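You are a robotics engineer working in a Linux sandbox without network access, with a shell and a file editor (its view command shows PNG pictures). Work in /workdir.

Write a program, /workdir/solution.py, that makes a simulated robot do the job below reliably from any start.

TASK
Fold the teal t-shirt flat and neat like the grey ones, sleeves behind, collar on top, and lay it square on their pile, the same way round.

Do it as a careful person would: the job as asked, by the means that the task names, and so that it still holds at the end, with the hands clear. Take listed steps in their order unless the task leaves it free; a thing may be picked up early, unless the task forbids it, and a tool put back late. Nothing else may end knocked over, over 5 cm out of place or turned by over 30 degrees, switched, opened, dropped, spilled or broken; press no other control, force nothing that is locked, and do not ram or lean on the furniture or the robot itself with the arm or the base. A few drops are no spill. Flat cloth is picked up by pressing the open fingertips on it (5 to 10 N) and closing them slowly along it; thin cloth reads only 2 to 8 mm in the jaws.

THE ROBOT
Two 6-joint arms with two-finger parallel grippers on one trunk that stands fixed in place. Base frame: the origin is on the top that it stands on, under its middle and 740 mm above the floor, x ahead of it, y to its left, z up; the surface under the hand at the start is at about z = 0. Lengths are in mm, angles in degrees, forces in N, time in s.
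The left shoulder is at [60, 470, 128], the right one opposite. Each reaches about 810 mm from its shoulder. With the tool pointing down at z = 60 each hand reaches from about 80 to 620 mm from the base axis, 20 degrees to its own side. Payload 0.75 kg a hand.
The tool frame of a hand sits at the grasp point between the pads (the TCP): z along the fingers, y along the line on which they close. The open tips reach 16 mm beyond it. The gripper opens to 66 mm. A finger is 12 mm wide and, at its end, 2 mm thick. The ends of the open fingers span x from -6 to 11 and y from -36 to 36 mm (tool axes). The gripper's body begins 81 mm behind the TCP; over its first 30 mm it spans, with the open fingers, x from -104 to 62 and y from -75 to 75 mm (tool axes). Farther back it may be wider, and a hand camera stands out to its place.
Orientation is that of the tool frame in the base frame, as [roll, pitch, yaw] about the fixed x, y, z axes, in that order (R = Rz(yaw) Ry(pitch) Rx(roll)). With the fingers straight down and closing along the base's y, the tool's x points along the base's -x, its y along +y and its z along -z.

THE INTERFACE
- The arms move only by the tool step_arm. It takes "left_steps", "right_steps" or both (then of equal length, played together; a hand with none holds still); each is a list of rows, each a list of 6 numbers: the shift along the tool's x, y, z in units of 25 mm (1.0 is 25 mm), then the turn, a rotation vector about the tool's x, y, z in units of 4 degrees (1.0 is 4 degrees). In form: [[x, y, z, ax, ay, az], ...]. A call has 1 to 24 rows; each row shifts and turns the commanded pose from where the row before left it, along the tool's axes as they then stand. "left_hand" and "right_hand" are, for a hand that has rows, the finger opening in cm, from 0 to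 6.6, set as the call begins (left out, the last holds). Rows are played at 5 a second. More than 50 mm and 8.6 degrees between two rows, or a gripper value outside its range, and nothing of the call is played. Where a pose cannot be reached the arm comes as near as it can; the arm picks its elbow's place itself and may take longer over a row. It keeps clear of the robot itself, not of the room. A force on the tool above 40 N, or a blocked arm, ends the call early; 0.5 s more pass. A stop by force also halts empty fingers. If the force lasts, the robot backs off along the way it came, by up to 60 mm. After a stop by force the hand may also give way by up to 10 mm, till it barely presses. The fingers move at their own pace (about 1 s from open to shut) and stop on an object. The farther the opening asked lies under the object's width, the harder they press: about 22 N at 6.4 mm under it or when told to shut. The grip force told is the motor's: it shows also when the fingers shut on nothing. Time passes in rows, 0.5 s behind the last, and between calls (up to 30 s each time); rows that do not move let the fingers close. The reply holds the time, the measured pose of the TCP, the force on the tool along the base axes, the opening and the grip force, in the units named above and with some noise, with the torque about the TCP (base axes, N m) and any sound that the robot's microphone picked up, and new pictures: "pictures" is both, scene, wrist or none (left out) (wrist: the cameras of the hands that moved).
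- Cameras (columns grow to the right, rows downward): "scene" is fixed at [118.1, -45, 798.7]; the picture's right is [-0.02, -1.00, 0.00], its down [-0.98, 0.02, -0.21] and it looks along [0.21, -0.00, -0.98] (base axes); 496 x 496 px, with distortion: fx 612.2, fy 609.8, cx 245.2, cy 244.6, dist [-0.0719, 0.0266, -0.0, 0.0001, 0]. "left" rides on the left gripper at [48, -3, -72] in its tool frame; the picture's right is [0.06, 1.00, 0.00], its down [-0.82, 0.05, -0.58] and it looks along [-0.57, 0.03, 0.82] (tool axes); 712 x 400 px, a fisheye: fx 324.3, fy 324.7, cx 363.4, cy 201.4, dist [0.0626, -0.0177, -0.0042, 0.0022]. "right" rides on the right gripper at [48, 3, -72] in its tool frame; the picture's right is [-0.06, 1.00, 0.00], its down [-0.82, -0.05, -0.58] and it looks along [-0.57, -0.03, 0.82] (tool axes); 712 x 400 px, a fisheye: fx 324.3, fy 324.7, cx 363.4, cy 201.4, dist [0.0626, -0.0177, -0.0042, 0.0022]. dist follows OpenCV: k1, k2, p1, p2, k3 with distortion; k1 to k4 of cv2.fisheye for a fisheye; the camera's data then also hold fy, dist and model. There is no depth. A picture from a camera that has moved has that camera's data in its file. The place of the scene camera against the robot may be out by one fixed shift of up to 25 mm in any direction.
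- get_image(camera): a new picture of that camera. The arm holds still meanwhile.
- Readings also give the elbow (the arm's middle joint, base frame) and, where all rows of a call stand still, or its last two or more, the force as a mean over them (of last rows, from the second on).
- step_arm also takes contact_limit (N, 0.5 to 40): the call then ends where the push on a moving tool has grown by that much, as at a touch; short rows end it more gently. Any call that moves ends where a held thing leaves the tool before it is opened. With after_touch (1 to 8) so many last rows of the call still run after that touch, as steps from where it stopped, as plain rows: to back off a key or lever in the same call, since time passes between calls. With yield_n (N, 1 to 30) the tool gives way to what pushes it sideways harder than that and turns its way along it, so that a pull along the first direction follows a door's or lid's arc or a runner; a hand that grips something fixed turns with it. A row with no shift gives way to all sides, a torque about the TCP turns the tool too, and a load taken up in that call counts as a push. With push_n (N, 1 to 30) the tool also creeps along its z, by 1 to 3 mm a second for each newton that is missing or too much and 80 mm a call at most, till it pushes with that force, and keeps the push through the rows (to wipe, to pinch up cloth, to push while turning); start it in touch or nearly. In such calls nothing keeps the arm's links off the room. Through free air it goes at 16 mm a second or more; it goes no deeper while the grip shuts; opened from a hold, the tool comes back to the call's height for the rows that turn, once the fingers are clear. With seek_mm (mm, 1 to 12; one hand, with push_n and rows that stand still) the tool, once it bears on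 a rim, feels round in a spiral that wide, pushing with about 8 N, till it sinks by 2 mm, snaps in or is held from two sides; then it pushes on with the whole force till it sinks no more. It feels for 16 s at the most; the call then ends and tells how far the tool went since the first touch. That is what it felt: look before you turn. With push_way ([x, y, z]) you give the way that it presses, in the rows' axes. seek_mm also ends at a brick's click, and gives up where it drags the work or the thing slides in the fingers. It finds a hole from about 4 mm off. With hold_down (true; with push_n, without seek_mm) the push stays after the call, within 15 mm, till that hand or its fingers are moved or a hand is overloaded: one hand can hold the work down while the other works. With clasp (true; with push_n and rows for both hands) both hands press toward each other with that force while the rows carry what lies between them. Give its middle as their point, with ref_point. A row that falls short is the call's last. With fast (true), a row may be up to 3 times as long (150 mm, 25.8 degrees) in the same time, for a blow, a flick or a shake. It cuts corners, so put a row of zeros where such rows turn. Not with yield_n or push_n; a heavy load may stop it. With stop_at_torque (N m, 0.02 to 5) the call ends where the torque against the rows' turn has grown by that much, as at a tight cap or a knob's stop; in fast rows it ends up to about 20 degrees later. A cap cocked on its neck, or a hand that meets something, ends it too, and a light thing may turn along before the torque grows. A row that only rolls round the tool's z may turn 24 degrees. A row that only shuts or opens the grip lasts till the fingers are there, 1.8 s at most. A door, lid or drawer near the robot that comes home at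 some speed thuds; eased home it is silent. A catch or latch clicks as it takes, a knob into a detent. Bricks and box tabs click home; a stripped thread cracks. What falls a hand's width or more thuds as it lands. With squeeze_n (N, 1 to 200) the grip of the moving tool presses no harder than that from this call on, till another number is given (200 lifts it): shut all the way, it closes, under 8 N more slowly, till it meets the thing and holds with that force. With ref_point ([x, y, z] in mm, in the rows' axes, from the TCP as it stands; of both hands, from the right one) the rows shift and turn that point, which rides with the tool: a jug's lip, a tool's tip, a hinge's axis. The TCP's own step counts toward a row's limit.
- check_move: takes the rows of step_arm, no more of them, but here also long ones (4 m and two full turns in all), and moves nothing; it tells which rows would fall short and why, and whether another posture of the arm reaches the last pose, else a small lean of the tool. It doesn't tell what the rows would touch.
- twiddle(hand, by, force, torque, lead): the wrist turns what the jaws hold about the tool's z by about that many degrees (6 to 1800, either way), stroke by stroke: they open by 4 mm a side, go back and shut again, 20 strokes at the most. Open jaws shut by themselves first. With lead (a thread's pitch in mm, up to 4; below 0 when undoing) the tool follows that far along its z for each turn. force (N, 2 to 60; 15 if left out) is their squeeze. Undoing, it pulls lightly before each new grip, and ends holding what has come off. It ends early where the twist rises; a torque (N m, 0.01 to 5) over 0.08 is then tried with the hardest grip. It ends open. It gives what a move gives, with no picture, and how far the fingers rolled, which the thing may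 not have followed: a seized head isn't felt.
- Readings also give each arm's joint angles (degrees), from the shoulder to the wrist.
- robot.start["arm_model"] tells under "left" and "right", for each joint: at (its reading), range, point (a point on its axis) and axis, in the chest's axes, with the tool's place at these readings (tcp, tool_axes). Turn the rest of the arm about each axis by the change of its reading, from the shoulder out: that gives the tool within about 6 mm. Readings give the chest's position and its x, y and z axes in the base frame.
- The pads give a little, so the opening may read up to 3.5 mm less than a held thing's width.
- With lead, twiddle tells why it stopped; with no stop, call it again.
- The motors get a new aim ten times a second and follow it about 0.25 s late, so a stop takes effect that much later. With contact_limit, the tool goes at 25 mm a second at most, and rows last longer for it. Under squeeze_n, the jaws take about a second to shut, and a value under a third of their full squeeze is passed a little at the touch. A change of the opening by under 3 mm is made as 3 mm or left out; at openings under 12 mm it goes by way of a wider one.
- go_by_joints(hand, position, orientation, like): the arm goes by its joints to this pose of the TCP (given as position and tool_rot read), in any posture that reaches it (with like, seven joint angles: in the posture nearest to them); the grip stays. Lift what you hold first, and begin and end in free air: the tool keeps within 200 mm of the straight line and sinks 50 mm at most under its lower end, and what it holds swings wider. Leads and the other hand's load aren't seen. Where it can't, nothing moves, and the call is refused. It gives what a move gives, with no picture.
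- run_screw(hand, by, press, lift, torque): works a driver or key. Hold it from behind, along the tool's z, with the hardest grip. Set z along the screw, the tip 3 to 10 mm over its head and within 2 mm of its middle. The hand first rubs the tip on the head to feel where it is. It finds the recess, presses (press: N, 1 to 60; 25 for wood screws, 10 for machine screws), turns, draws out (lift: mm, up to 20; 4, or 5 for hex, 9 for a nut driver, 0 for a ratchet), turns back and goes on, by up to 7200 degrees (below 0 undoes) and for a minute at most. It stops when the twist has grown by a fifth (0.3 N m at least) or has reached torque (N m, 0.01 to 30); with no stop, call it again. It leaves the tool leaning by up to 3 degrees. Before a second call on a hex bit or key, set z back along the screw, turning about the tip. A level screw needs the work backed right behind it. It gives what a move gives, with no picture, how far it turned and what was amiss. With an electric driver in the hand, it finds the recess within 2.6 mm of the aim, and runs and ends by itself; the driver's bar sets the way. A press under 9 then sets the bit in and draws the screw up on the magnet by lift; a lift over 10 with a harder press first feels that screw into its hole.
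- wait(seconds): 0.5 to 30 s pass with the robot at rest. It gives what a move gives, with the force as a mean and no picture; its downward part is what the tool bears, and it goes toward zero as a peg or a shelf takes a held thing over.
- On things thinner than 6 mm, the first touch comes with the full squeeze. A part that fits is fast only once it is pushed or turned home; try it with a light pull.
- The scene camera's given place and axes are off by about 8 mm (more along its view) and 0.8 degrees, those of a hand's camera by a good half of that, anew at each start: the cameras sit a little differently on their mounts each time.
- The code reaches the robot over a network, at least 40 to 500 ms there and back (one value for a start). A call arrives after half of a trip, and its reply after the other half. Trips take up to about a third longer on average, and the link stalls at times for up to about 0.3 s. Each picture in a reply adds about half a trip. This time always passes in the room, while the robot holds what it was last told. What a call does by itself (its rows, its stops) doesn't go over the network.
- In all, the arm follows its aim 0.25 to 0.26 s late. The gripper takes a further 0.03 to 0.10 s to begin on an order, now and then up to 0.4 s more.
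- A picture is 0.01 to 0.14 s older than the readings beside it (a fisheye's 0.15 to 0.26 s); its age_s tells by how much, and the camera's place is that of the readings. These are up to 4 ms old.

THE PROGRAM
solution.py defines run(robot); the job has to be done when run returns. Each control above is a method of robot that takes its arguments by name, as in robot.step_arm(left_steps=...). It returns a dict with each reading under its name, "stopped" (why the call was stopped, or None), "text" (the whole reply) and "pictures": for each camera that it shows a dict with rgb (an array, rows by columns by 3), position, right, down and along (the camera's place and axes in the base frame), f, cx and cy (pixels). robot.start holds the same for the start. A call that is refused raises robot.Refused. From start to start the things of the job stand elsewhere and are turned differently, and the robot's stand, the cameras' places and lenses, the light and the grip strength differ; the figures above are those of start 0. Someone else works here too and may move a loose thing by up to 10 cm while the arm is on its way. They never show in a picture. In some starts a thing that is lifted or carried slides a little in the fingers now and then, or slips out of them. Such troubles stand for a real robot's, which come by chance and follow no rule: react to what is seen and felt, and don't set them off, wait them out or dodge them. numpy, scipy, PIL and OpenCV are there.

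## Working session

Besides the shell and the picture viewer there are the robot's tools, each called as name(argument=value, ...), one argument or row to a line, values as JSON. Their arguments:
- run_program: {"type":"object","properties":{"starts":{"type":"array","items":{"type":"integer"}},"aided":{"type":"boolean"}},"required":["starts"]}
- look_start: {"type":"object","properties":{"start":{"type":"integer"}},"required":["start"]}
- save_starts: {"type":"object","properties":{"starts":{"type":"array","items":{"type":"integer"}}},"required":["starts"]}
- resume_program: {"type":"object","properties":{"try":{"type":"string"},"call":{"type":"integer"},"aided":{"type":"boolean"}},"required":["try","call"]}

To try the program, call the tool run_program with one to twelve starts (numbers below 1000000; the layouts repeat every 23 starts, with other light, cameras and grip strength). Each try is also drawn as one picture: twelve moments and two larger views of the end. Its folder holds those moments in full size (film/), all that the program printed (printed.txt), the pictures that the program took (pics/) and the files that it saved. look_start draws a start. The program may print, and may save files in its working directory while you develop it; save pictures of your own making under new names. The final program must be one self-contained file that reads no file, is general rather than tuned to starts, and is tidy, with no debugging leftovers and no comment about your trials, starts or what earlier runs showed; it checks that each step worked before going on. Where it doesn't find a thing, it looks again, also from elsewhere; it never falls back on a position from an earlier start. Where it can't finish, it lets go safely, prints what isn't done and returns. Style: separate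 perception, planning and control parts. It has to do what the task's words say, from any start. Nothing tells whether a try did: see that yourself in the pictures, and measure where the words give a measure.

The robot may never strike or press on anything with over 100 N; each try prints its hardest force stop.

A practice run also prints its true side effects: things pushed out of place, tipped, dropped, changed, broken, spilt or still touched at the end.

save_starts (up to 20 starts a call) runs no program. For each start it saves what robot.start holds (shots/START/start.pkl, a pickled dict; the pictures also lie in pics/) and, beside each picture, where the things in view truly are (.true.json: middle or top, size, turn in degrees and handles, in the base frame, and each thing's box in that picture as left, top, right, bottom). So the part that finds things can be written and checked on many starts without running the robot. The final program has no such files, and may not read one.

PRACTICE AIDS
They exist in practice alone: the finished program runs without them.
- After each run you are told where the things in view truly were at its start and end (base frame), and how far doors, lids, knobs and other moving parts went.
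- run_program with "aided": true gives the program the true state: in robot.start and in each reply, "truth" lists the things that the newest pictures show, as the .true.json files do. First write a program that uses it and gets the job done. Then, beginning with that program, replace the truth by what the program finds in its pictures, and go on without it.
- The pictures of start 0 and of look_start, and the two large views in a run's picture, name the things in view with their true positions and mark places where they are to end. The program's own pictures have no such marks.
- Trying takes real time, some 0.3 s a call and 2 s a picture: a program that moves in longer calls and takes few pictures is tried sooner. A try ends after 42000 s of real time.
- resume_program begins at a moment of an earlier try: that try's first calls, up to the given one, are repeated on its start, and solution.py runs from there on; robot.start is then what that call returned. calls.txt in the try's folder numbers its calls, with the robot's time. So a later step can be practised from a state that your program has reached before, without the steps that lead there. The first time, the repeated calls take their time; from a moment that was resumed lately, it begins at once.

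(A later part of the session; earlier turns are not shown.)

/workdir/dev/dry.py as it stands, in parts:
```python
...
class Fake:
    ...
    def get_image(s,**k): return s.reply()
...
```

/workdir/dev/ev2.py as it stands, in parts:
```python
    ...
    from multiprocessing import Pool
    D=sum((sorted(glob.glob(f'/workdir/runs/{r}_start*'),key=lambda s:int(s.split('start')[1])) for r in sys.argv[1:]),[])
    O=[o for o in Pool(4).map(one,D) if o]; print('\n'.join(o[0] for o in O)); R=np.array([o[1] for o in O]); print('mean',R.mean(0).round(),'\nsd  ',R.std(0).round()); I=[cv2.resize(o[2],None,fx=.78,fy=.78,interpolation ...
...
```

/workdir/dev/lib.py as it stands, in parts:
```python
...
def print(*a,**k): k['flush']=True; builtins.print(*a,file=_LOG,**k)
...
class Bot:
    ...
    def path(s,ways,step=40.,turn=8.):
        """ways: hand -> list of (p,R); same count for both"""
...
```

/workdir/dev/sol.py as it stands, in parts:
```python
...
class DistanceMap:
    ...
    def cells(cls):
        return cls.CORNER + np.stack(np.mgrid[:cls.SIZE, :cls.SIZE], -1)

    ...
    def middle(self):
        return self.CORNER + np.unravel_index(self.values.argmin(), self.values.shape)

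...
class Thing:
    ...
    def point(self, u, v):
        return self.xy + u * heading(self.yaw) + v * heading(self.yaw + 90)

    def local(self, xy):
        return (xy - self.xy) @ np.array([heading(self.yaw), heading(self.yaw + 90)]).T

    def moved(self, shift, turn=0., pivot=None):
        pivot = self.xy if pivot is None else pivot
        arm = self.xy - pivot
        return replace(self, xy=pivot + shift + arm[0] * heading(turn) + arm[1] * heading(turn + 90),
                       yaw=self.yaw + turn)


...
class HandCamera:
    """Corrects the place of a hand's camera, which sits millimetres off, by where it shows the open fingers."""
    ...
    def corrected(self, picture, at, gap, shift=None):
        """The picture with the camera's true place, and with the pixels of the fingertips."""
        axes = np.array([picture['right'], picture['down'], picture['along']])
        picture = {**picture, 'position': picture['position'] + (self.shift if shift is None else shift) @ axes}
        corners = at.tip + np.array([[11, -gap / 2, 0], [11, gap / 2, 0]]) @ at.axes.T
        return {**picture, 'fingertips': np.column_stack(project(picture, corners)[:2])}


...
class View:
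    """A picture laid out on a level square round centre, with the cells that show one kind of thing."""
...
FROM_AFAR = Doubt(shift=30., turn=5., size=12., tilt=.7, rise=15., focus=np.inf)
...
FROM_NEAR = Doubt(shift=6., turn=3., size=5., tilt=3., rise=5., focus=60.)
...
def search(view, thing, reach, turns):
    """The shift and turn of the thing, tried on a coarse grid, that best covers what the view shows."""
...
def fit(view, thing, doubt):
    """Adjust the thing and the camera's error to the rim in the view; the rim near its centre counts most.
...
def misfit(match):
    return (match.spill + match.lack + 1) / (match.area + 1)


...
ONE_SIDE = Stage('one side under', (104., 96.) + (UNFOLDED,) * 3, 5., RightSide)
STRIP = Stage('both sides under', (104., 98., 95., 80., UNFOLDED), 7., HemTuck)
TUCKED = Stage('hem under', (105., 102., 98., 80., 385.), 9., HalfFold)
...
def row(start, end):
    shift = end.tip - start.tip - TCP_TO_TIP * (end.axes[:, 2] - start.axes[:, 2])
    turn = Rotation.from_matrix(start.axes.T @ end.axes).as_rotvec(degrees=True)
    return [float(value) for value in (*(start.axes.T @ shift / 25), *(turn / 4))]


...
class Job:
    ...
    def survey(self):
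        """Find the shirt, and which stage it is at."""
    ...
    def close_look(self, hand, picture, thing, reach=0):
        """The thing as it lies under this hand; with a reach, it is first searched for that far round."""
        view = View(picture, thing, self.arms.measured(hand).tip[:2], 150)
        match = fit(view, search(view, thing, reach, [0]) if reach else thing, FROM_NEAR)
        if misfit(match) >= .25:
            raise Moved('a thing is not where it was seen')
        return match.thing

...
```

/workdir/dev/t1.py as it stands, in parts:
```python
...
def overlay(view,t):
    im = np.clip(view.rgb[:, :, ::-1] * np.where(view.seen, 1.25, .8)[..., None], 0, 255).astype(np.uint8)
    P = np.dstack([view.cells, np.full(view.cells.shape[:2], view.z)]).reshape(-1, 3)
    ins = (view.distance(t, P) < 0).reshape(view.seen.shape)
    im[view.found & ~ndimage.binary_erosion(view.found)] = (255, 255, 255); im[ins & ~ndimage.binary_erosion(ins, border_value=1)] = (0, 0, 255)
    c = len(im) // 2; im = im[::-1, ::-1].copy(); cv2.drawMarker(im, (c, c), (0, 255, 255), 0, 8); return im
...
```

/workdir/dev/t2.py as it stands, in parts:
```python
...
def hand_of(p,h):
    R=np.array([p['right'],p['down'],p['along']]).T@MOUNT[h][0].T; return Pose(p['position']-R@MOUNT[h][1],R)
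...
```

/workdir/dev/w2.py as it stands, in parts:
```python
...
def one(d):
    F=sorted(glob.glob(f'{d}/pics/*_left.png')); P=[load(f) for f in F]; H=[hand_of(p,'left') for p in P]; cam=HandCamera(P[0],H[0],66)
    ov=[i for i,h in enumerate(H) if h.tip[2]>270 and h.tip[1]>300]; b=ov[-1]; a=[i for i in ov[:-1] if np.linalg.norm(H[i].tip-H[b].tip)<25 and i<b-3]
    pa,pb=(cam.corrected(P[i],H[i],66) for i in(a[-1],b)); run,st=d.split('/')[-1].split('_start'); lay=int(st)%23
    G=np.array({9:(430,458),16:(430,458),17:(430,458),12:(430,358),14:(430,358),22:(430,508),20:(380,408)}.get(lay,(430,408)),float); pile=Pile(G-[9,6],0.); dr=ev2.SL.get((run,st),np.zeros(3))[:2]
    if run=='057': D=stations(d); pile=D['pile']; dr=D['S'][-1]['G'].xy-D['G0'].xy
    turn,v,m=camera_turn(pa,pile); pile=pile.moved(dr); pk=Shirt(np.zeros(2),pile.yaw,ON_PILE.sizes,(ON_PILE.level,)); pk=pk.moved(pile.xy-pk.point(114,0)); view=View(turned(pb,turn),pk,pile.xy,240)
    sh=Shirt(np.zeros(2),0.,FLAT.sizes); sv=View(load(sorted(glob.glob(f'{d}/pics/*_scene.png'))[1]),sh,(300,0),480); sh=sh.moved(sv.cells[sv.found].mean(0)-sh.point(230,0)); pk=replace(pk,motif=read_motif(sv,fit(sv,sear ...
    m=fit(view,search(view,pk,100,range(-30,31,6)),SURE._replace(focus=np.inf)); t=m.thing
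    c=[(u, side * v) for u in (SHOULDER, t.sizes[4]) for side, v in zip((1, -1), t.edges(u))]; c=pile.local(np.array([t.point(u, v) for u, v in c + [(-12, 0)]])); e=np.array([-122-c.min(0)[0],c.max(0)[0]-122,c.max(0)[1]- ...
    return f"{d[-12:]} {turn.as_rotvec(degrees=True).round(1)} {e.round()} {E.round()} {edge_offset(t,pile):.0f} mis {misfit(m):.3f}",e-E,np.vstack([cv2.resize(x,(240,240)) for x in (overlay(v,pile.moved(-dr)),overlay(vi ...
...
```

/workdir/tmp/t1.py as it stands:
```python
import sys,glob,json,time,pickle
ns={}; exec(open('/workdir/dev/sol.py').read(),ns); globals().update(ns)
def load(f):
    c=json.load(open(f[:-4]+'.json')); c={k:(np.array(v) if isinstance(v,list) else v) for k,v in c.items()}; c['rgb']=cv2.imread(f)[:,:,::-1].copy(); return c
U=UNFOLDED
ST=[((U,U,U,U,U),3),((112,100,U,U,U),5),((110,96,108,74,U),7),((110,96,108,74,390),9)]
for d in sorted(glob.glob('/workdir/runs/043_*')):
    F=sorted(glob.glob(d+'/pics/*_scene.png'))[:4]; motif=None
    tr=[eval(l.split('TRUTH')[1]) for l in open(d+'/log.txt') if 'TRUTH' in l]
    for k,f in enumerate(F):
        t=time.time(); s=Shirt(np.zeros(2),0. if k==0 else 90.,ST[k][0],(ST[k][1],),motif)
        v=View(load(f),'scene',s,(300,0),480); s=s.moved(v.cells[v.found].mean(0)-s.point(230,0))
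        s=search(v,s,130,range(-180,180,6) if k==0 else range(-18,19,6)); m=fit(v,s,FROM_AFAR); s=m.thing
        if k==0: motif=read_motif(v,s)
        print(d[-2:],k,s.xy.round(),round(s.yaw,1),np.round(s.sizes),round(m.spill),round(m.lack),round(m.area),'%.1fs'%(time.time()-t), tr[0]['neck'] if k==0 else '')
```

```bash
cd /workdir && cat > dev/gaps.py <<'E'
import glob,re,sys,collections
rows=[]
for f in sorted(glob.glob('/workdir/runs/0[4-9]*/log.txt')):
    run=f.split('/')[-2]
    if int(run[:3])<int(sys.argv[1]): continue
    L=open(f).read().split('\n'); fold=0; seq=collections.defaultdict(list); last=None
    for l in L:
        if not l.startswith('['): continue
        who=l.split()[1]
        if who=='make/carry' and last!='make/carry': fold+=1
        if who in('pinch/stroke',) or (who=='make/take_hold' and last=='pinch/stroke'):
            for h,z,g in re.findall(r'\| (\w) \[ *-?\d+ +-?\d+ +(-?\d+)\].*?gap=(\S+)',l): seq[fold,h].append(('' if who=='pinch/stroke' else '^')+g)
        last=who
    rows.append((run,seq))
for k in [(f,h) for f in range(4) for h in 'lr']:
    c=collections.Counter(s[k][0] for r,s in rows if s[k]); print(k,' '.join(f'{g}:{n}' for g,n in sorted(c.items(),key=lambda e:float(e[0]))))
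for r,s in rows:
    o=[f'{k[0]}{k[1]}:'+','.join(v) for k,v in s.items() if sum(x[0]!='^' for x in v)>1]
    if o: print(r,o)
print(len(rows))
E
python3 dev/gaps.py 45;  grep -E 'pinch|stroke|take_hold' runs/061_start216/log.txt | sed 's/ rt=[0-9]*//; s/ gf=[0-9.-]*//g' | cut -c1-210 | sed -n 1,45p
```

```text
(0, 'l') 2.1:1 3.1:3 3.2:2 3.3:3 3.4:8 3.5:3 3.6:6 3.7:2 3.8:3 3.9:6 4.1:3 4.2:3 4.3:3 4.4:1 4.5:1 4.6:1 4.8:2 4.9:1 5.0:2 5.1:1 5.3:2 5.4:1 5.6:1 5.7:2 5.8:1 6.2:1 6.4:1 7.3:1
(0, 'r') 3.1:6 3.2:7 3.3:4 3.4:3 3.5:8 3.6:1 3.7:1 3.8:2 3.9:3 4.0:2 4.1:5 4.2:2 4.3:2 4.4:1 4.6:4 4.7:1 4.8:3 4.9:2 5.0:2 5.1:1 5.5:1 5.7:1 5.8:1 6.7:1
(1, 'l') 2.2:1 2.4:1 2.5:1 2.6:1 2.7:1 3.0:1 3.2:2 3.3:3 3.4:4 3.5:12 3.6:1 3.7:2 3.8:5 3.9:3 4.0:1 4.1:1 4.2:2 4.3:1 4.5:3 4.6:2 4.7:1 4.8:2 4.9:2 5.1:1 5.2:1 5.3:1 5.5:1 5.6:1 6.0:1 6.2:2 7.1:1
(1, 'r') 2.9:1 3.1:1 3.2:3 3.3:1 3.4:2 3.5:5 3.6:2 3.7:2 3.8:5 3.9:6 4.0:4 4.1:1 4.2:5 4.3:2 4.4:4 4.6:2 4.7:2 5.0:1 5.1:3 5.3:2 5.5:1 5.7:1 6.0:2 6.1:1 6.5:1 6.8:1 7.0:1
(2, 'l') 3.7:2 3.8:1 4.1:1 4.2:1 4.3:2 4.4:1 4.5:1 5.0:1 5.1:3 5.2:3 5.3:2 5.4:1 5.5:3 5.9:3 6.0:2 6.1:4 6.2:7 6.4:3 6.5:1 6.6:3 6.7:4 6.8:2 7.0:2 7.2:2 7.4:1 7.5:1 7.6:2 7.8:1 7.9:1 8.6:1
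(2, 'r') 0.5:1 4.5:1 4.8:1 4.9:1 5.1:1 5.2:1 5.4:1 5.6:2 5.7:1 5.8:2 5.9:5 6.0:1 6.1:3 6.2:6 6.3:1 6.4:2 6.5:1 6.6:5 6.7:4 6.8:3 6.9:2 7.0:4 7.2:1 7.3:3 7.5:1 7.6:5 7.8:2 8.1:1
(3, 'l') 0.0:3 2.5:1 3.6:1 3.8:1 4.1:2 4.2:1 4.4:1 4.5:1 4.7:1 4.8:2 4.9:2 5.3:2 5.4:2 5.5:1 5.6:1 5.8:1 5.9:4 6.0:2 6.2:3 6.4:4 6.5:4 6.6:3 6.7:3 6.8:2 6.9:2 7.0:1 7.1:1 7.4:2 7.5:1 7.6:3 8.1:1
(3, 'r') 4.1:1 4.3:1 4.6:1 5.0:1 5.4:1 6.0:4 6.1:3 6.2:2 6.3:5 6.4:4 6.5:6 6.6:4 6.7:4 6.9:3 7.0:6 7.3:1 7.4:3 7.5:1 7.6:1 7.8:2 8.0:1 8.2:2 8.4:2
046_start126 ['2l:6.1,0.0,2.3,0.0,0.0,0.0,2.6,0.0,3.2,1.4,2.0,2.0', '2r:5.2,6.7,4.6,8.4,7.8,6.4,6.1,7.8', '3l:3.8,0.0,0.0,2.3,2.9,2.9', '3r:7.0,7.8,4.9,6.7']
046_start127 ['2l:4.1,4.6,2.2,6.0', '2r:6.7,1.9,7.0,6.0', '3l:6.5,0.0,5.5,6.5', '3r:6.5,1.9,7.2,7.0']
046_start128 ['2l:5.4,7.0,0.0,7.0', '2r:4.5,5.8,4.1,5.4,6.1', '3l:2.5,4.7,6.8,4.1,4.7,2.0', '3r:6.5,7.4,5.2,7.7']
046_start129 ['2l:7.4,6.4,8.0,6.4', '2r:7.2,7.8,7.0,6.6', '3l:0.0,3.6,1.8,6.2', '3r:8.2,6.2,2.2,6.0']
046_start130 ['2l:6.1,4.9,4.2,3.4,3.0,2.7', '2r:4.9,6.5,6.1,6.5', '3l:4.9,7.2,6.8,7.2', '3r:4.6,5.7,5.3,6.1']
046_start131 ['2l:6.2,0.0,3.0,2.0,2.2,3.8', '2r:6.0,4.5,2.5,7.2', '3l:0.0,3.0,2.5,2.0,2.5,2.8', '3r:6.0,8.0,7.5,7.5']
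046_start132 ['2l:7.2,6.1,6.6,4.6,6.1', '2r:5.4,2.2,6.1,6.1', '3l:0.0,0.0,0.0,6.0', '3r:6.3,1.9,1.8,6.5']
046_start133 ['2l:3.7,7.0,7.0,6.1', '2r:6.1,6.6,2.2,7.0', '3l:6.6,4.9,7.8,7.7', '3r:5.4,2.0,2.0,7.7']
046_start134 ['1l:2.4,0.0,3.1', '2l:6.5,5.0,7.0,5.5', '2r:7.3,4.3,4.6,6.5', '3l:6.9,7.3,4.2,6.5', '3r:5.0,3.0,6.5,6.6']
046_start135 ['2l:6.2,7.3,7.0,6.5', '2r:0.5,3.9,6.0,6.0', '3l:4.7,6.2,0.0,3.9,3.1,3.6', '3r:6.5,5.2,6.8,7.0']
046_start136 ['2l:3.8,4.1,0.0,4.6,2.7,2.7', '2r:7.6,0.0,7.0,4.1,7.8', '3l:6.5,3.0,7.0,5.9', '3r:6.5,6.2,6.5,6.8']
046_start137 ['2l:4.3,3.8,3.5,4.3,3.5,4.6', '2r:6.2,4.1,3.8,5.4,6.5', '3l:7.6,0.0,4.1,3.8,2.2,1.9', '3r:4.3,5.4,4.3,3.5,4.3,3.8']
047_start140 ['3l:4.2,3.9,4.9']
047_start144 ['2l:4.3,5.9']
047_start157 ['1l:4.2,2.6,4.8', '1r:6.1,5.1']
047_start158 ['2l:4.4,3.4,3.1', '3l:4.1,3.2,3.6']
048_start149 ['3l:3.6,4.2,4.8,^4.6']
048_start151 ['3l:4.4,4.8,5.4,^5.4']
048_start152 ['1l:2.5,4.6,^4.1', '2l:5.1,7.4,^6.4']
048_start156 ['2r:5.1,4.2,4.8,^4.5']
048_start159 ['2r:4.8,5.2,4.2,^4.2', '3r:4.1,3.9,4.1,^4.1']
048_start160 ['2l:3.7,3.5,4.1,^3.9']
053_start151 ['0l:3.7,4.1', '0r:4.1,0.0']
054_start151 ['0l:3.4,5.4,5.4,3.7,4.8,3.4', '0r:4.1,2.7,4.1,3.7,3.4,4.1']
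057_start174 ['3l:4.1,5.1,^4.8']
057_start175 ['1l:2.2,3.4,^3.4']
057_start178 ['2l:4.2,4.2,3.2,^3.2', '3l:4.5,4.8,2.9,^2.9']
057_start179 ['2l:4.5,5.3,^5.3']
057_start183 ['3l:4.8,5.4,^5.4']
058_start204 ['3l:4.9,5.2,^5.2']
058_start207 ['0l:2.1,3.6,^3.6']
061_start216 ['3l:4.8,4.9,4.8,^4.8']
80
[10] take_hold/rise 2 t=12.2 | r [297 -39  96] F=[ 0  0 -2] gap=66.0 sl=-2.0 M=-0.09
[11] make/take_hold 6 t=14.1 | l [397 171 201] F=[-4  4 -1] gap=66.0 sl=-0.4 M=-0.06 | r [251 -86 195] F=[2 5 0] gap=66.0 sl=-1.1 M=-0.11
[15] take_hold/pinch 2 t=19.3 | l [540  70  15] F=[-6  5  0] gap=42.0 sl=-0.8 M=0.05 | r [115  61  22] F=[0 1 2] gap=42.0 sl=-0.3 M=0.09
[16] pinch/settle 1 t=20.3 | l [545  70   9] F=[-6  5  0] gap=42.0 sl=-0.6 M=-0.02 | r [115  62   8] F=[ 0 -1  1] gap=42.0 sl=-0.5 M=0.12
[17] take_hold/pinch 6 t=22.7 | l [552  65   3] F=[-6  5 10] gap=42.2 sl=0.0 M=0.16 | r [115  66  -1] F=[ 1 -3 11] gap=40.6 sl=0.5 M=0.11
[18] pinch/stroke 6 t=25.8 | l [555  66   3] F=[ 3 -3 12] gap=3.6 sl=0.0 M=0.10 | r [116  66  -1] F=[ 1 -3 10] gap=3.1 sl=0.6 M=-0.10
[19] make/take_hold 3 t=27.2 | l [537  55  33] F=[ 6 -7 -2] gap=3.6 sl=2.2 M=0.10 | r [114  41  40] F=[ 2  6 -1] gap=3.1 sl=-1.8 M=-0.12
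[30] take_hold/rise 2 t=49.6 | r [ 252 -153  103] F=[ 1  0 -2] gap=66.0 sl=-1.5 M=-0.06
[31] make/take_hold 12 t=52.7 | l [303 117 103] F=[-2  3 -1] gap=66.0 sl=-0.4 M=-0.06 | r [ 344 -316  101] F=[4 2 0] gap=66.0 sl=1.2 M=-0.04
[35] take_hold/pinch 2 t=56.2 | l [304 118  23] F=[-1  1  0] gap=41.5 sl=0.1 M=0.01 | r [ 345 -312   23] F=[1 0 1] gap=42.5 sl=0.1 M=-0.10
[36] pinch/settle 2 t=57.2 | l [306 119   6] F=[-2  3  1] gap=41.5 sl=-0.5 M=0.05 | r [ 345 -312   10] F=[0 1 2] gap=42.5 sl=-0.0 M=-0.11
[37] take_hold/pinch 6 t=59.6 | l [310 114   2] F=[-2  3 13] gap=41.3 sl=0.2 M=-0.09 | r [ 347 -311    2] F=[-1 -1 15] gap=41.0 sl=-0.5 M=-0.07
[38] pinch/stroke 6 t=62.7 | l [311 114   2] F=[-1  0 12] gap=2.7 sl=0.5 M=0.01 | r [ 347 -311    2] F=[-1 -1 11] gap=3.9 sl=-0.4 M=0.11
[39] make/take_hold 3 t=64.0 | l [286 118  43] F=[ 0  0 -2] gap=2.7 sl=-0.7 M=-0.01 | r [ 321 -315   51] F=[ 1  1 -2] gap=3.9 sl=1.3 M=0.10
[49] take_hold/rise 2 t=81.3 | r [ 259 -155  106] F=[ 0  0 -2] gap=65.8 sl=-1.7 M=-0.08
[50] make/take_hold 9 t=83.8 | l [160  34  92] F=[0 4 1] gap=65.6 sl=1.1 M=0.07 | r [302  29  93] F=[-2 -4 -1] gap=65.8 sl=4.6 M=0.12
[54] take_hold/pinch 2 t=86.7 | l [160  29  28] F=[ 0 -2  1] gap=61.7 sl=0.7 M=-0.12 | r [304  31  28] F=[0 0 2] gap=61.9 sl=-0.4 M=0.08
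[55] pinch/settle 1 t=87.6 | l [160  26  14] F=[0 0 2] gap=61.7 sl=0.5 M=-0.13 | r [305  33  14] F=[-1  1  1] gap=61.9 sl=-0.3 M=0.09
[56] take_hold/pinch 6 t=89.5 | l [164  23   5] F=[-2  1 15] gap=62.1 sl=-0.2 M=-0.48 | r [306  34   2] F=[ 1  2 15] gap=61.9 sl=0.2 M=0.30
[57] pinch/stroke 6 t=93.1 | l [167  21   5] F=[-1 -1 13] gap=6.8 sl=-0.8 M=0.04 | r [306  36   2] F=[ 2  3 14] gap=6.5 sl=0.6 M=0.19
[58] make/take_hold 2 t=94.2 | l [161  17  33] F=[ 0  0 -2] gap=6.3 sl=2.1 M=0.14 | r [305  12  32] F=[4 7 0] gap=6.1 sl=-1.5 M=-0.11
[80] take_hold/rise 2 t=131.4 | r [ 260 -124  103] F=[ 0  0 -3] gap=65.6 sl=-1.7 M=-0.11
[81] make/take_hold 13 t=134.7 | l [163 -94  88] F=[0 6 0] gap=66.0 sl=-6.0 M=-0.09 | r [316 -97  92] F=[-2 -4 -1] gap=65.6 sl=-0.9 M=-0.09
[85] take_hold/pinch 2 t=137.6 | l [162 -98  24] F=[0 1 1] gap=62.1 sl=0.4 M=-0.11 | r [317 -96  28] F=[0 0 1] gap=61.7 sl=-0.6 M=0.09
[86] pinch/settle 1 t=138.5 | l [164 -99  10] F=[0 8 1] gap=62.1 sl=1.0 M=-0.13 | r [318 -95  14] F=[0 0 2] gap=61.7 sl=-0.6 M=0.09
[87] take_hold/pinch 6 t=140.3 | l [ 167 -104    4] F=[-2  9 11] gap=62.2 sl=-0.0 M=-0.23 | r [318 -94   3] F=[-1 -2 15] gap=61.7 sl=-0.1 M=0.18
[88] pinch/stroke 6 t=144.0 | l [ 170 -105    4] F=[ 0 -1  9] gap=4.8 sl=-0.2 M=-0.06 | r [319 -91   3] F=[ 0 -1 14] gap=6.5 sl=0.6 M=-0.04
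[89] take_hold/stroke 6 t=146.4 | l [ 171 -105    4] F=[0 4 8] gap=61.9 sl=-0.4 M=-0.06
[90] take_hold/rise 3 t=147.7 | l [ 170 -100   49] F=[ 0 -9  0] gap=62.6 sl=-2.0 M=-0.08
[93] take_hold/pinch 2 t=150.4 | l [164 -96  23] F=[-1  5  0] gap=66.0 sl=1.0 M=-0.16
[94] pinch/settle 1 t=151.3 | l [ 167 -103   12] F=[ 0  8 -1] gap=66.0 sl=0.9 M=0.09
[95] take_hold/pinch 6 t=153.2 | l [ 171 -107    4] F=[-1 -2 13] gap=66.0 sl=0.1 M=-0.57
[96] pinch/stroke 6 t=157.0 | l [ 176 -107    3] F=[ 0  1 10] gap=4.9 sl=-0.4 M=-0.01
[97] take_hold/stroke 6 t=159.7 | l [ 176 -108    4] F=[ 1 -6 12] gap=65.3 sl=-0.6 M=-0.47
[98] take_hold/rise 3 t=161.0 | l [ 175 -102   48] F=[  1 -10   0] gap=66.0 sl=-2.9 M=-0.08
[101] take_hold/pinch 2 t=163.6 | l [169 -96  22] F=[ 0  6 -1] gap=66.0 sl=0.9 M=0.09
[102] pinch/settle 1 t=164.5 | l [ 170 -101   12] F=[-1  8  0] gap=66.0 sl=1.0 M=0.08
[103] take_hold/pinch 6 t=166.3 | l [ 174 -104    4] F=[-2 -6 14] gap=66.0 sl=0.3 M=-0.62
[104] pinch/stroke 6 t=170.0 | l [ 178 -105    4] F=[ 0  0 10] gap=4.8 sl=-0.1 M=-0.04
[105] make/take_hold 2 t=171.1 | l [171 -91  28] F=[ 0 -2 -2] gap=4.8 sl=2.7 M=0.13 | r [312 -98  34] F=[-1  0 -2] gap=6.3 sl=-1.8 M=-0.10
```

```bash
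cd /workdir && sed -n 30,125p runs/060_start221/calls.txt | awk '{printf "%s:%s%s ",$1,$2,($4=="get_image"?"*":"")}'; cat > solution.py <<'E'
def run(robot):
    s = robot.start
    print({k: s[k] for k in s if k.endswith(('position', 'gap', 'force', 'moment', 'tool_rot')) and 'chest' not in k})
    robot.get_image(camera='left')
    open('/workdir/tmp/queue.txt').read()
E
```

```text
30:55.1 31:58.6 32:60.3 33:60.6* 34:61.1* 35:62.7 36:63.9 37:66.0 38:69.4 39:72.0 40:73.5 41:75.0 42:75.3* 43:77.0 44:78.2 45:80.2 46:84.0 47:86.7 48:88.1 49:89.6 50:89.9* 51:91.4 52:92.7 53:94.7 54:98.9 55:101.8 56:103.2 57:104.7 58:105.0* 59:106.5 60:107.8 61:109.8 62:114.1 63:115.6 64:121.1 65:122.5 66:123.7 67:126.3 68:126.7* 69:128.6* 70:133.7 71:134.0* 72:136.8 73:141.1 74:141.4* 75:143.1 76:143.4* 77:144.9 78:147.7 79:149.2 80:149.5* 81:149.9* 82:151.6 83:152.0* 84:152.5* 85:154.2 86:154.5* 87:154.9* 88:156.4 89:157.6 90:159.6 91:161.8 92:166.0 93:168.8 94:170.2 95:171.7 96:172.0* 97:173.4 98:174.5 99:176.5 100:180.9 101:183.8 102:185.2 103:186.7 104:187.0* 105:188.4 106:189.5 107:191.6 108:196.0 109:197.5 110:199.9 111:203.7 112:209.5 113:210.9 114:214.5 115:214.8* 116:218.6 117:218.9* 118:220.9 119:221.2* 120:223.8 121:224.2* 122:226.6 123:226.9* 124:228.6 125:233.6 
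```

resume_program(
  try="060_start221",
  call=38,
  aided=false,
)

```text
start 221: the program ran to its end; ended at 70 s after 1 calls; force stops 0; side effects: teal tee is still touched; picture: runs/062_start221/film.png
truly, at the start (base frame, mm): teal t-shirt middle [342.0, -54.0, 2.0], its own corners (two of the hem, then the upper outer ends) [[622.0, -204.0, 2.0], [578.0, 158.0, 3.0], [183.0, 203.0, 2.0], [249.0, -342.0, 3.0]], the middle of its top edge [120.0, -81.0, 2.0], 100% lying open; folded grey t-shirt middle [430.0, 358.0, 31.0], turned 91.0 degrees; folded grey t-shirt middle [422.0, 353.0, 10.0], turned 89.0 degrees
truly, at the end (base frame, mm): teal t-shirt middle [289.0, -144.0, 7.0], its own corners (two of the hem, then the upper outer ends) [[385.0, 81.0, 2.0], [225.0, 113.0, 2.0], [293.0, -254.0, 7.0], [492.0, -275.0, 5.0]], the middle of its top edge [249.0, -352.0, 2.0], 72% lying open; folded grey t-shirt middle [422.0, 353.0, 10.0], turned 89.0 degrees; folded grey t-shirt middle [430.0, 358.0, 31.0], turned 91.0 degrees
{'left_position': [337.6, 85.0, 15.3], 'left_tool_rot': [179.7, 0.5, 90.5], 'left_force': [1.0, 1.9, 8.2], 'left_moment': [-0.03, -0.08, -0.02], 'left_finger_gap': 0.0, 'left_gripper_force': 25.8, 'right_position': [337.2, -325.1, 17.2], 'right_tool_rot': [-179.6, 0.1, -89.4], 'right_force': [-1.0, -0.6, 13.5], 'right_moment': [-0.1, 0.11, -0.04], 'right_finger_gap': 3.5, 'right_gripper_force': 20.2}
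```

```bash
cd /workdir && ls runs/062_start221/pics runs/062_start221/film | tr '\n' ' '; python3 - <<'E'
import cv2,numpy as np,glob
a=cv2.imread(sorted(glob.glob('runs/062_start221/pics/*_left.png'))[-1]); b=cv2.imread('runs/060_start221/pics/043_left.png')
f=cv2.imread('runs/062_start221/film.png')[600:,:712]
c=cv2.imread(sorted(glob.glob('runs/061_start221/pics/04*_left.png'))[0])
cv2.imwrite('tmp/a.png',np.clip(np.vstack([np.hstack([b,a]),np.hstack([c,f])])*1.4,0,255))
E
```

```text
runs/062_start221/film: 00_0s.png 01_5s.png 02_10s.png 03_22s.png 04_29s.png 05_36s.png 06_41s.png 07_47s.png 08_52s.png 09_64s.png 10_69s.png 11_70s.png  runs/062_start221/pics: 052_left.json 052_left.png [ WARN:0@0.115] global loadsave.cpp:1063 imwrite_ Unsupported depth image for selected encoder is fallbacked to CV_8U.
```

View /workdir/tmp/a.png

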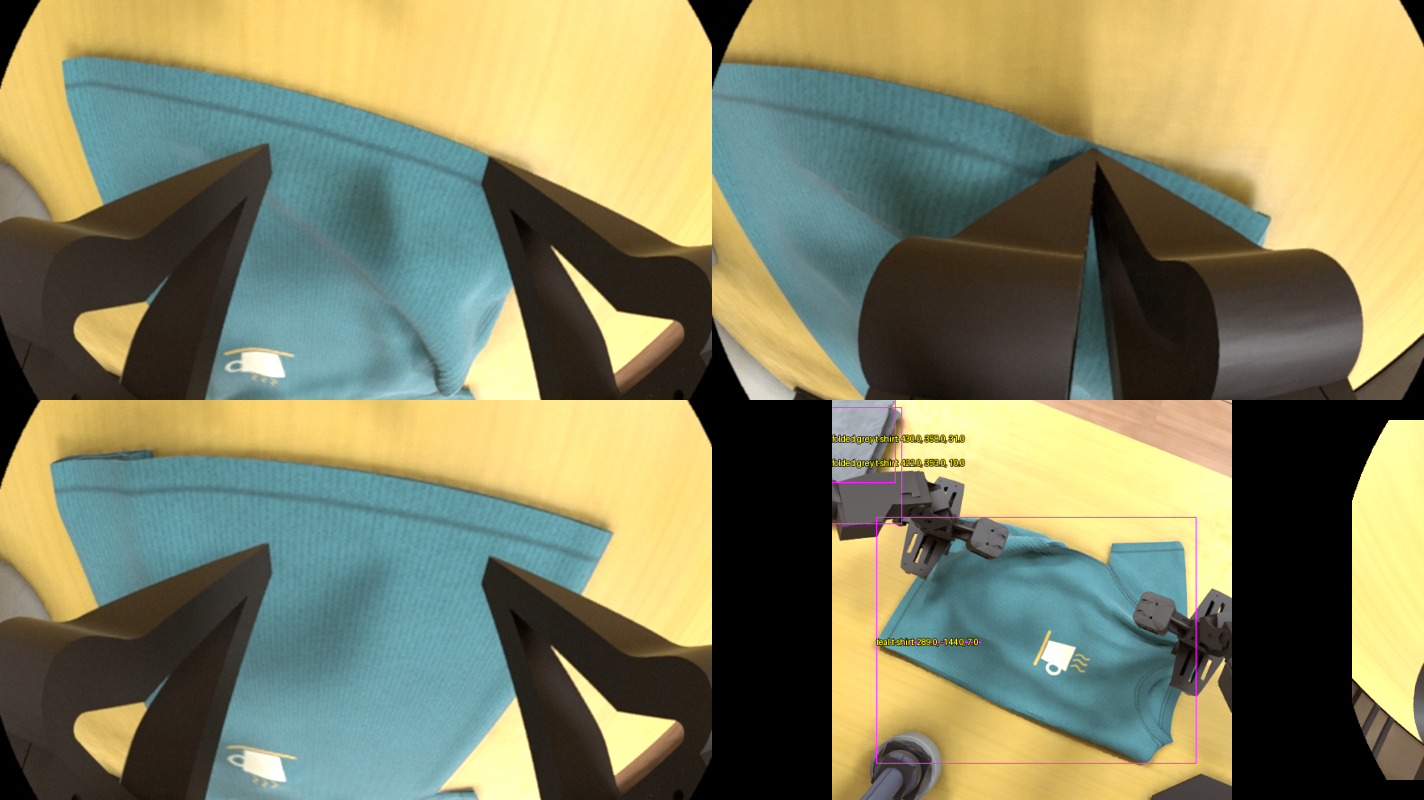

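```bash
cd /workdir && cp dev/sol.py solution.py && cat dev/t1.py | head -12; sed -n 1,14p dev/t2.py; cat dev/keep.py; ls keep | wc -l; ls keep/060_start221; python3 - <<'E'
import glob,re,collections,numpy as np
M=collections.defaultdict(list)
for f in sorted(glob.glob('/workdir/runs/0[4-9]*/log.txt')):
    run=f.split('/')[-2]
    if int(run[:3])<47: continue
    L=open(f).read().split('\n'); fold=0; last=None; home=False
    for a,b in zip(L,L[1:]):
        if a.startswith('['):
            who=a.split()[1]
            if who=='make/carry' and last!='make/carry': fold+=1
            if who.endswith('/look'): home=who.startswith('home_in')
            last=who
        if home and 'NEAR' in b and 'FIT' in a: M[fold,b.split()[1]].append((float(a.split('mis=')[1]),run))
for k,v in sorted(M.items()):
    x=np.array([a for a,_ in v]); print(k,len(x),np.percentile(x,[50,75,90,97]).round(3),sorted(v)[-3:])
E
```

```text
import sys,glob,re,json,numpy as np,cv2
sys.path.insert(0,'/workdir/dev'); from sol import *
def load(f):
    p=json.load(open(f[:-4]+'.json')); p['rgb']=cv2.imread(f)[:,:,::-1]; p['position']=np.array(p['position']); return p
def overlay(view,t):
    im = np.clip(view.rgb[:, :, ::-1] * np.where(view.seen, 1.25, .8)[..., None], 0, 255).astype(np.uint8)
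    P = np.dstack([view.cells, np.full(view.cells.shape[:2], view.z)]).reshape(-1, 3)
    ins = (view.distance(t, P) < 0).reshape(view.seen.shape)
    im[view.found & ~ndimage.binary_erosion(view.found)] = (255, 255, 255); im[ins & ~ndimage.binary_erosion(ins, border_value=1)] = (0, 0, 255)
    c = len(im) // 2; im = im[::-1, ::-1].copy(); cv2.drawMarker(im, (c, c), (0, 255, 255), 0, 8); return im
if __name__=='__main__':
  I=[]
import sys,glob,json,pickle,numpy as np,cv2
sys.path.insert(0,'/workdir/dev'); from sol import *; from t1 import load; from f1 import calls,loc
st=pickle.load(open('/workdir/shots/3/start.pkl','rb')); MOUNT={}
for h in HANDS:
    p=st['pictures'][h]; R=Rotation.from_euler('xyz',st[h+'_tool_rot'],degrees=True).as_matrix()
    MOUNT[h]=(R.T@np.array([p['right'],p['down'],p['along']]).T,R.T@(p['position']-np.array(st[h+'_position']))-[0,0,16])
def hand_of(p,h):
    R=np.array([p['right'],p['down'],p['along']]).T@MOUNT[h][0].T; return Pose(p['position']-R@MOUNT[h][1],R)
if __name__=='__main__':
  I=[]; T=[]
  for d in sorted(glob.glob('/workdir/runs/04[67]_*')):
    o=d[-3:]; S={}
    for h in HANDS:
        F=sorted(glob.glob(f'{d}/pics/*_{h}.png'))[:4]; sh=[]
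import sys,glob,pickle,json,cv2,os,shutil
for d in glob.glob(f'/workdir/runs/{sys.argv[1]}_*'):
    k='/workdir/keep/'+os.path.basename(d); os.makedirs(k,exist_ok=True); F=sorted(glob.glob(d+'/pics/*.png'))
    pickle.dump({f.split('/')[-1][:-4]:(json.load(open(f[:-4]+'.json')),cv2.imread(f)) for f in F[:6]+F[-17:]},open(k+'/p.pkl','wb'))
    if os.path.exists(d+'/log.txt'): shutil.copy(d+'/log.txt',k)
50
p.pkl
(0, 'left') 51 [0.    0.    0.003 0.021] [(0.02, '058_start194'), (0.022, '057_start171'), (0.026, '048_start148')]
(0, 'right') 50 [0. 0. 0. 0.] [(0.0, '058_start207'), (0.0, '061_start216'), (0.0, '061_start221')]
(1, 'left') 62 [0.    0.    0.002 0.003] [(0.003, '058_start204'), (0.005, '057_start181'), (0.007, '058_start189')]
(1, 'right') 59 [0.    0.    0.    0.001] [(0.0, '061_start221'), (0.004, '047_start157'), (0.007, '047_start157')]
(2, 'left') 62 [0.    0.    0.003 0.014] [(0.013, '047_start157'), (0.016, '057_start171'), (0.023, '047_start145')]
(2, 'right') 57 [0.    0.    0.    0.013] [(0.013, '048_start159'), (0.013, '048_start159'), (0.041, '048_start156')]
(3, 'left') 64 [0.    0.02  0.037 0.043] [(0.043, '047_start157'), (0.044, '047_start140'), (0.047, '047_start140')]
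(3, 'right') 51 [0.    0.    0.    0.002] [(0.001, '058_start194'), (0.002, '057_start161'), (0.004, '047_start147')]
(4, 'left') 34 [0.    0.002 0.008 0.027] [(0.018, '057_start174'), (0.027, '047_start157'), (0.04, '047_start143')]
```

```bash
cd /workdir && cat > dev/r1.py <<'E'
"""replay perception of fold 2 offline"""
import sys,glob,numpy as np,cv2
sys.path.insert(0,'/workdir/dev'); import sol; from sol import *; from t1 import load,overlay; from t2 import hand_of
def pics(d): return [(f.split('_')[-1][:-4],f) for f in sorted(glob.glob(d+'/pics/*.png'))][3:]
class A:
    def measured(s,h): return s.at[h]
def replay(d):
    P=pics(d); j=Job.__new__(Job); j.motif=None; j.arms=A(); j.arms.at={}; cam={}
    for c,f in P[:2]: p=load(f); cam[c]=HandCamera(p,hand_of(p,c),66)
    def hp(c,f): p=load(f); j.arms.at[c]=hand_of(p,c); return cam[c].corrected(p,j.arms.at[c],66)
    S=[i for i,(c,f) in enumerate(P) if c=='scene']; out=[]
    for a,b in zip(S,S[1:]+[len(P)]):
        j.table_pictures=lambda:[('scene',load(P[a][1]))]
        try: st,sh=j.survey()
        except Unfinished: continue
        i=a+1
        if st is TUCKED: out.append((st,sh,load(P[a][1]),None,None)); break
        sh0=sh
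        while i<b and P[i][0]=='right':
            spot=sh.point(*sh.motif.middle()); sh=sh.moved(j.close_look('right',hp(*P[i]),sh,54).point(*sh.motif.middle())-spot); i+=1
        out.append((st,sh0,load(P[a][1]),sh,{c:(hp(c,f),j.arms.at[c]) for c,f in P[i:i+2] if c!='scene'}))
    return out
if __name__=='__main__':
  I=[]
  for d in sys.argv[1:]:
    for st,sh0,sp,sh,H in replay('/workdir/runs/'+d):
        if st is not ONE_SIDE: continue
        v=View(sp,sh0,(300,-100),330); m=fit(v,sh0,FROM_AFAR); print(d,sh0.xy.round(),round(sh0.yaw),np.round(sh0.sizes),round(misfit(m),3)); row=[overlay(v,sh0)]
        p,at=H['left']; v=View(p,sh,at.tip[:2],150); row.append(overlay(v,sh))
        for t in (sh,search(v,sh,48,range(-12,13,6))):
            m=fit(v,t,FROM_NEAR); print('  ',m.thing.local(at.tip[:2]).round(),round(m.thing.yaw),np.round(m.thing.sizes),round(misfit(m),3)); row.append(overlay(v,m.thing))
        I.append(np.hstack([cv2.resize(r,(340,340)) for r in row]))
  cv2.imwrite('/workdir/tmp/a.png',np.vstack(I))
E
python3 dev/r1.py 060_start221 061_start221
```

```text
060_start221 [ 227. -352.] 88 [103. 106. 600. 600. 600.] 0.013
   [474. -69.] 82 [103. 106. 600. 600. 600.] 0.0
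   [479. -46.] 77 [103. 106. 600. 600. 600.] 0.0
061_start221 [ 223. -355.] 89 [ 98. 103. 600. 600. 600.] 0.0
   [461. -68.] 86 [ 98. 103. 600. 600. 600.] 0.0
   [461. -63.] 85 [ 98. 103. 600. 600. 600.] 0.0
```

View /workdir/tmp/a.png

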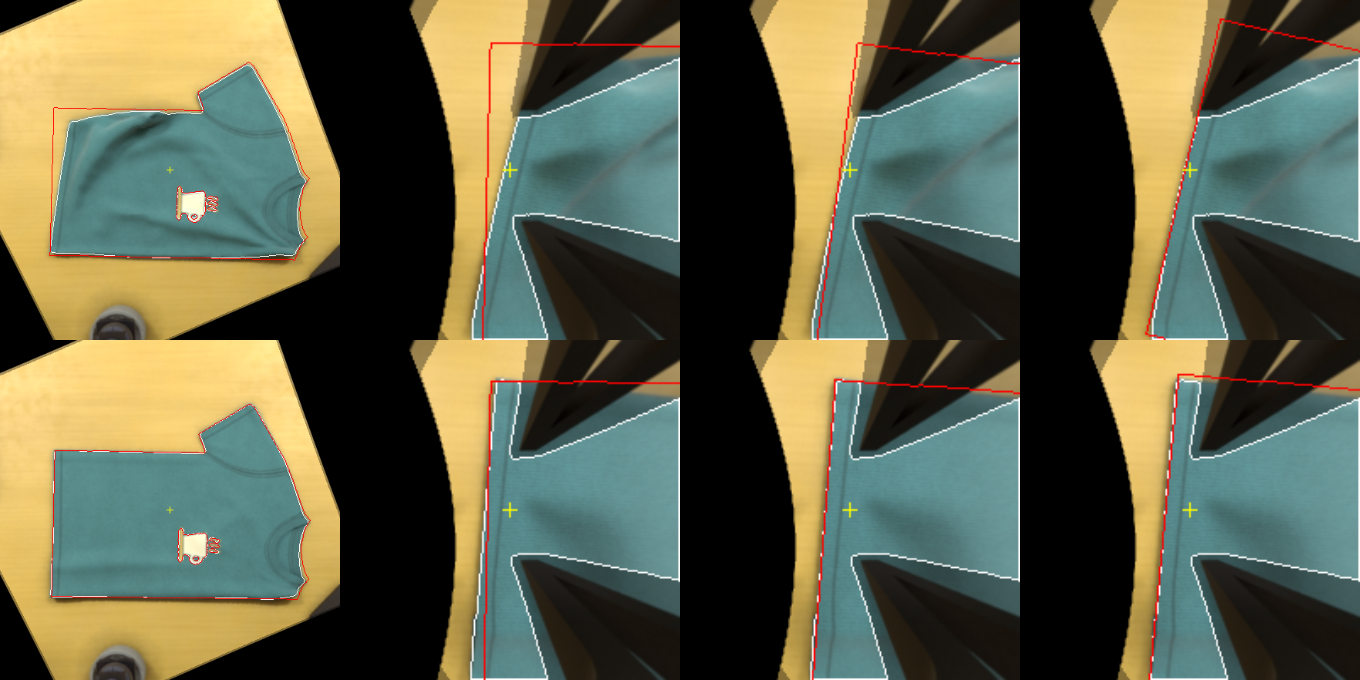

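```bash
cd /workdir && cat > dev/r2.py <<'E'
"""scene misfit at each stage, and how far the far hem corner lies from the whole fit"""
import sys,glob,numpy as np,cv2
sys.path.insert(0,'/workdir/dev'); import sol; from sol import *; from t1 import load,overlay
def one(d):
    F=sorted(glob.glob(d+'/pics/*_scene.png'))[1:]; j=Job.__new__(Job); j.motif=None; o={}
    for f in F:
        p=load(f); j.table_pictures=lambda:[('scene',p)]
        try: st,sh=j.survey()
        except Unfinished: continue
        v=View(p,sh,(300,-100),330); m=fit(v,sh,FROM_AFAR); e=None
        if st is ONE_SIDE:
            c=sh.point(483,-182); Q=sh.local(v.cells[v.found]); e=Q[(Q@[1,-1]).argmax()]-[483,-182]
        o.setdefault(st.name,(misfit(m),e,overlay(v,m.thing),np.round(sh.sizes)))
    return d.split('/')[-1],o
if __name__=='__main__':
    from multiprocessing import Pool; import pickle
    D=sum((sorted(glob.glob(f'/workdir/runs/{r}_start*')) for r in sys.argv[1:]),[])
    R=[r for r in Pool(4).map(one,D) if ONE_SIDE.name in r[1]]; print(len(R)); I=[]
    for st in (ONE_SIDE,STRIP,TUCKED):
        T=sorted([(o[st.name][0],n,o[st.name]) for n,o in R if st.name in o],key=lambda e:-e[0]); print(st.name,np.median([t[0] for t in T]).round(4),np.mean([t[2][3] for t in T],0).round(),np.std([t[2][3] for t in T],0).round(1))
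        for m,n,o in T[:5]: print('  ',n,round(m,3),None if o[1] is None else o[1].round(),o[3]); im=cv2.resize(o[2],(300,300),interpolation=cv2.INTER_AREA); cv2.putText(im,n,(5,15),0,.5,(255,255,255)); I.append(im)
    E=np.array([o[ONE_SIDE.name][1] for n,o in R]); print(np.sort(np.linalg.norm(E,axis=1)).round())
    cv2.imwrite('/workdir/tmp/a.png',np.vstack([np.hstack(I[i:i+5]) for i in(0,5,10)]))
E
timeout 570 python3 dev/r2.py 055 056 057 058 059 060 061
```

```text
multiprocessing.pool.RemoteTraceback: 
"""
Traceback (most recent call last):
  File "/workdir/dev/r2.py", line 12, in one
    c=sh.point(483,-182); Q=sh.local(v.cells[v.found]); e=Q[(Q@[1,-1]).argmax()]-[483,-182]
                                                            ~~~~~~~~~~~~~~~~~^^
ValueError: attempt to get argmax of an empty sequence
"""

The above exception was the direct cause of the following exception:

Traceback (most recent call last):
  File "/workdir/dev/r2.py", line 18, in <module>
    R=[r for r in Pool(4).map(one,D) if ONE_SIDE.name in r[1]]; print(len(R)); I=[]
                  ~~~~~~~~~~~^^^^^^^
ValueError: attempt to get argmax of an empty sequence
```

View /workdir/tmp/a.png

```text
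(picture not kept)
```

```bash
cd /workdir && sed -i 's/        if st is ONE_SIDE:/        if not v.found.any(): print("EMPTY",f,st.name,sh.xy,sh.yaw,v.seen.mean(),np.isnan(v.rgb).mean(),v.rgb.mean((0,1)),View(p,sh,(300,-100),330).found.sum()); continue\n        if st is ONE_SIDE:/' dev/r2.py; rm tmp/a.png; timeout 570 python3 dev/r2.py 055 056 057 058 059 060 061
```

```text
EMPTY /workdir/runs/057_start178/pics/157_scene.png both sides under [387.67636735 279.00379165] 116.52270261016281 0.7257007111234517 0.0 [94.008286 80.11085  47.585445] 0
EMPTY /workdir/runs/057_start183/pics/129_scene.png one side under [343.09766506 347.85302021] 113.81790271672583 0.6808531424663592 0.0 [82.5181  69.37215 40.88781] 0
EMPTY /workdir/runs/057_start170/pics/118_scene.png one side under [340.1034511  281.58808689] 114.8149241131535 0.744154956011127 0.0 [103.643845  87.04177   52.534634] 0
62
one side under 0.0 [ 99.  94. 600. 600. 600.] [4.  7.4 0.  0.  0. ]
   060_start221 0.013 [-36.  26.] [103. 106. 600. 600. 600.]
   056_start171 0.002 [-1.  7.] [103. 109. 600. 600. 600.]
   059_start209 0.0 [-1.  2.] [104.  85. 600. 600. 600.]
   059_start219 0.0 [-2.  5.] [ 95.  96. 600. 600. 600.]
   060_start220 0.0 [ 0. 10.] [ 99.  94. 600. 600. 600.]
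both sides under 0.0 [102.  97.  94.  81. 600.] [4.9 6.1 5.2 6.4 0. ]
   058_start194 0.007 None [109. 111.  83.  83. 600.]
   056_start174 0.005 None [ 97.  92.  92.  77. 600.]
   057_start181 0.004 None [ 97.  98. 101.  83. 600.]
   060_start225 0.003 None [ 99.  97.  98.  82. 600.]
   057_start175 0.002 None [107. 105.  94.  90. 600.]
hem under 0.0006 [100. 101.  98.  78. 384.] [5.2 5.4 5.1 6.3 6.2]
   060_start221 0.012 None [ 92.  97. 102.  78. 369.]
   058_start192 0.008 None [ 96.  97.  98.  81. 384.]
   061_start221 0.004 None [ 99. 101. 104.  91. 390.]
   058_start194 0.004 None [108. 110.  95.  80. 384.]
   058_start202 0.003 None [ 99. 103. 105.  77. 386.]
[ 1.  1.  1.  1.  2.  2.  2.  2.  2.  3.  4.  4.  4.  4.  4.  4.  4.  4.
  5.  5.  6.  6.  6.  6.  7.  7.  7.  7.  8.  8.  8.  8.  9.  9.  9. 10.
 10. 10. 10. 11. 11. 12. 13. 13. 13. 13. 14. 14. 14. 14. 15. 16. 16. 17.
 18. 18. 19. 19. 20. 21. 22. 45.]
```

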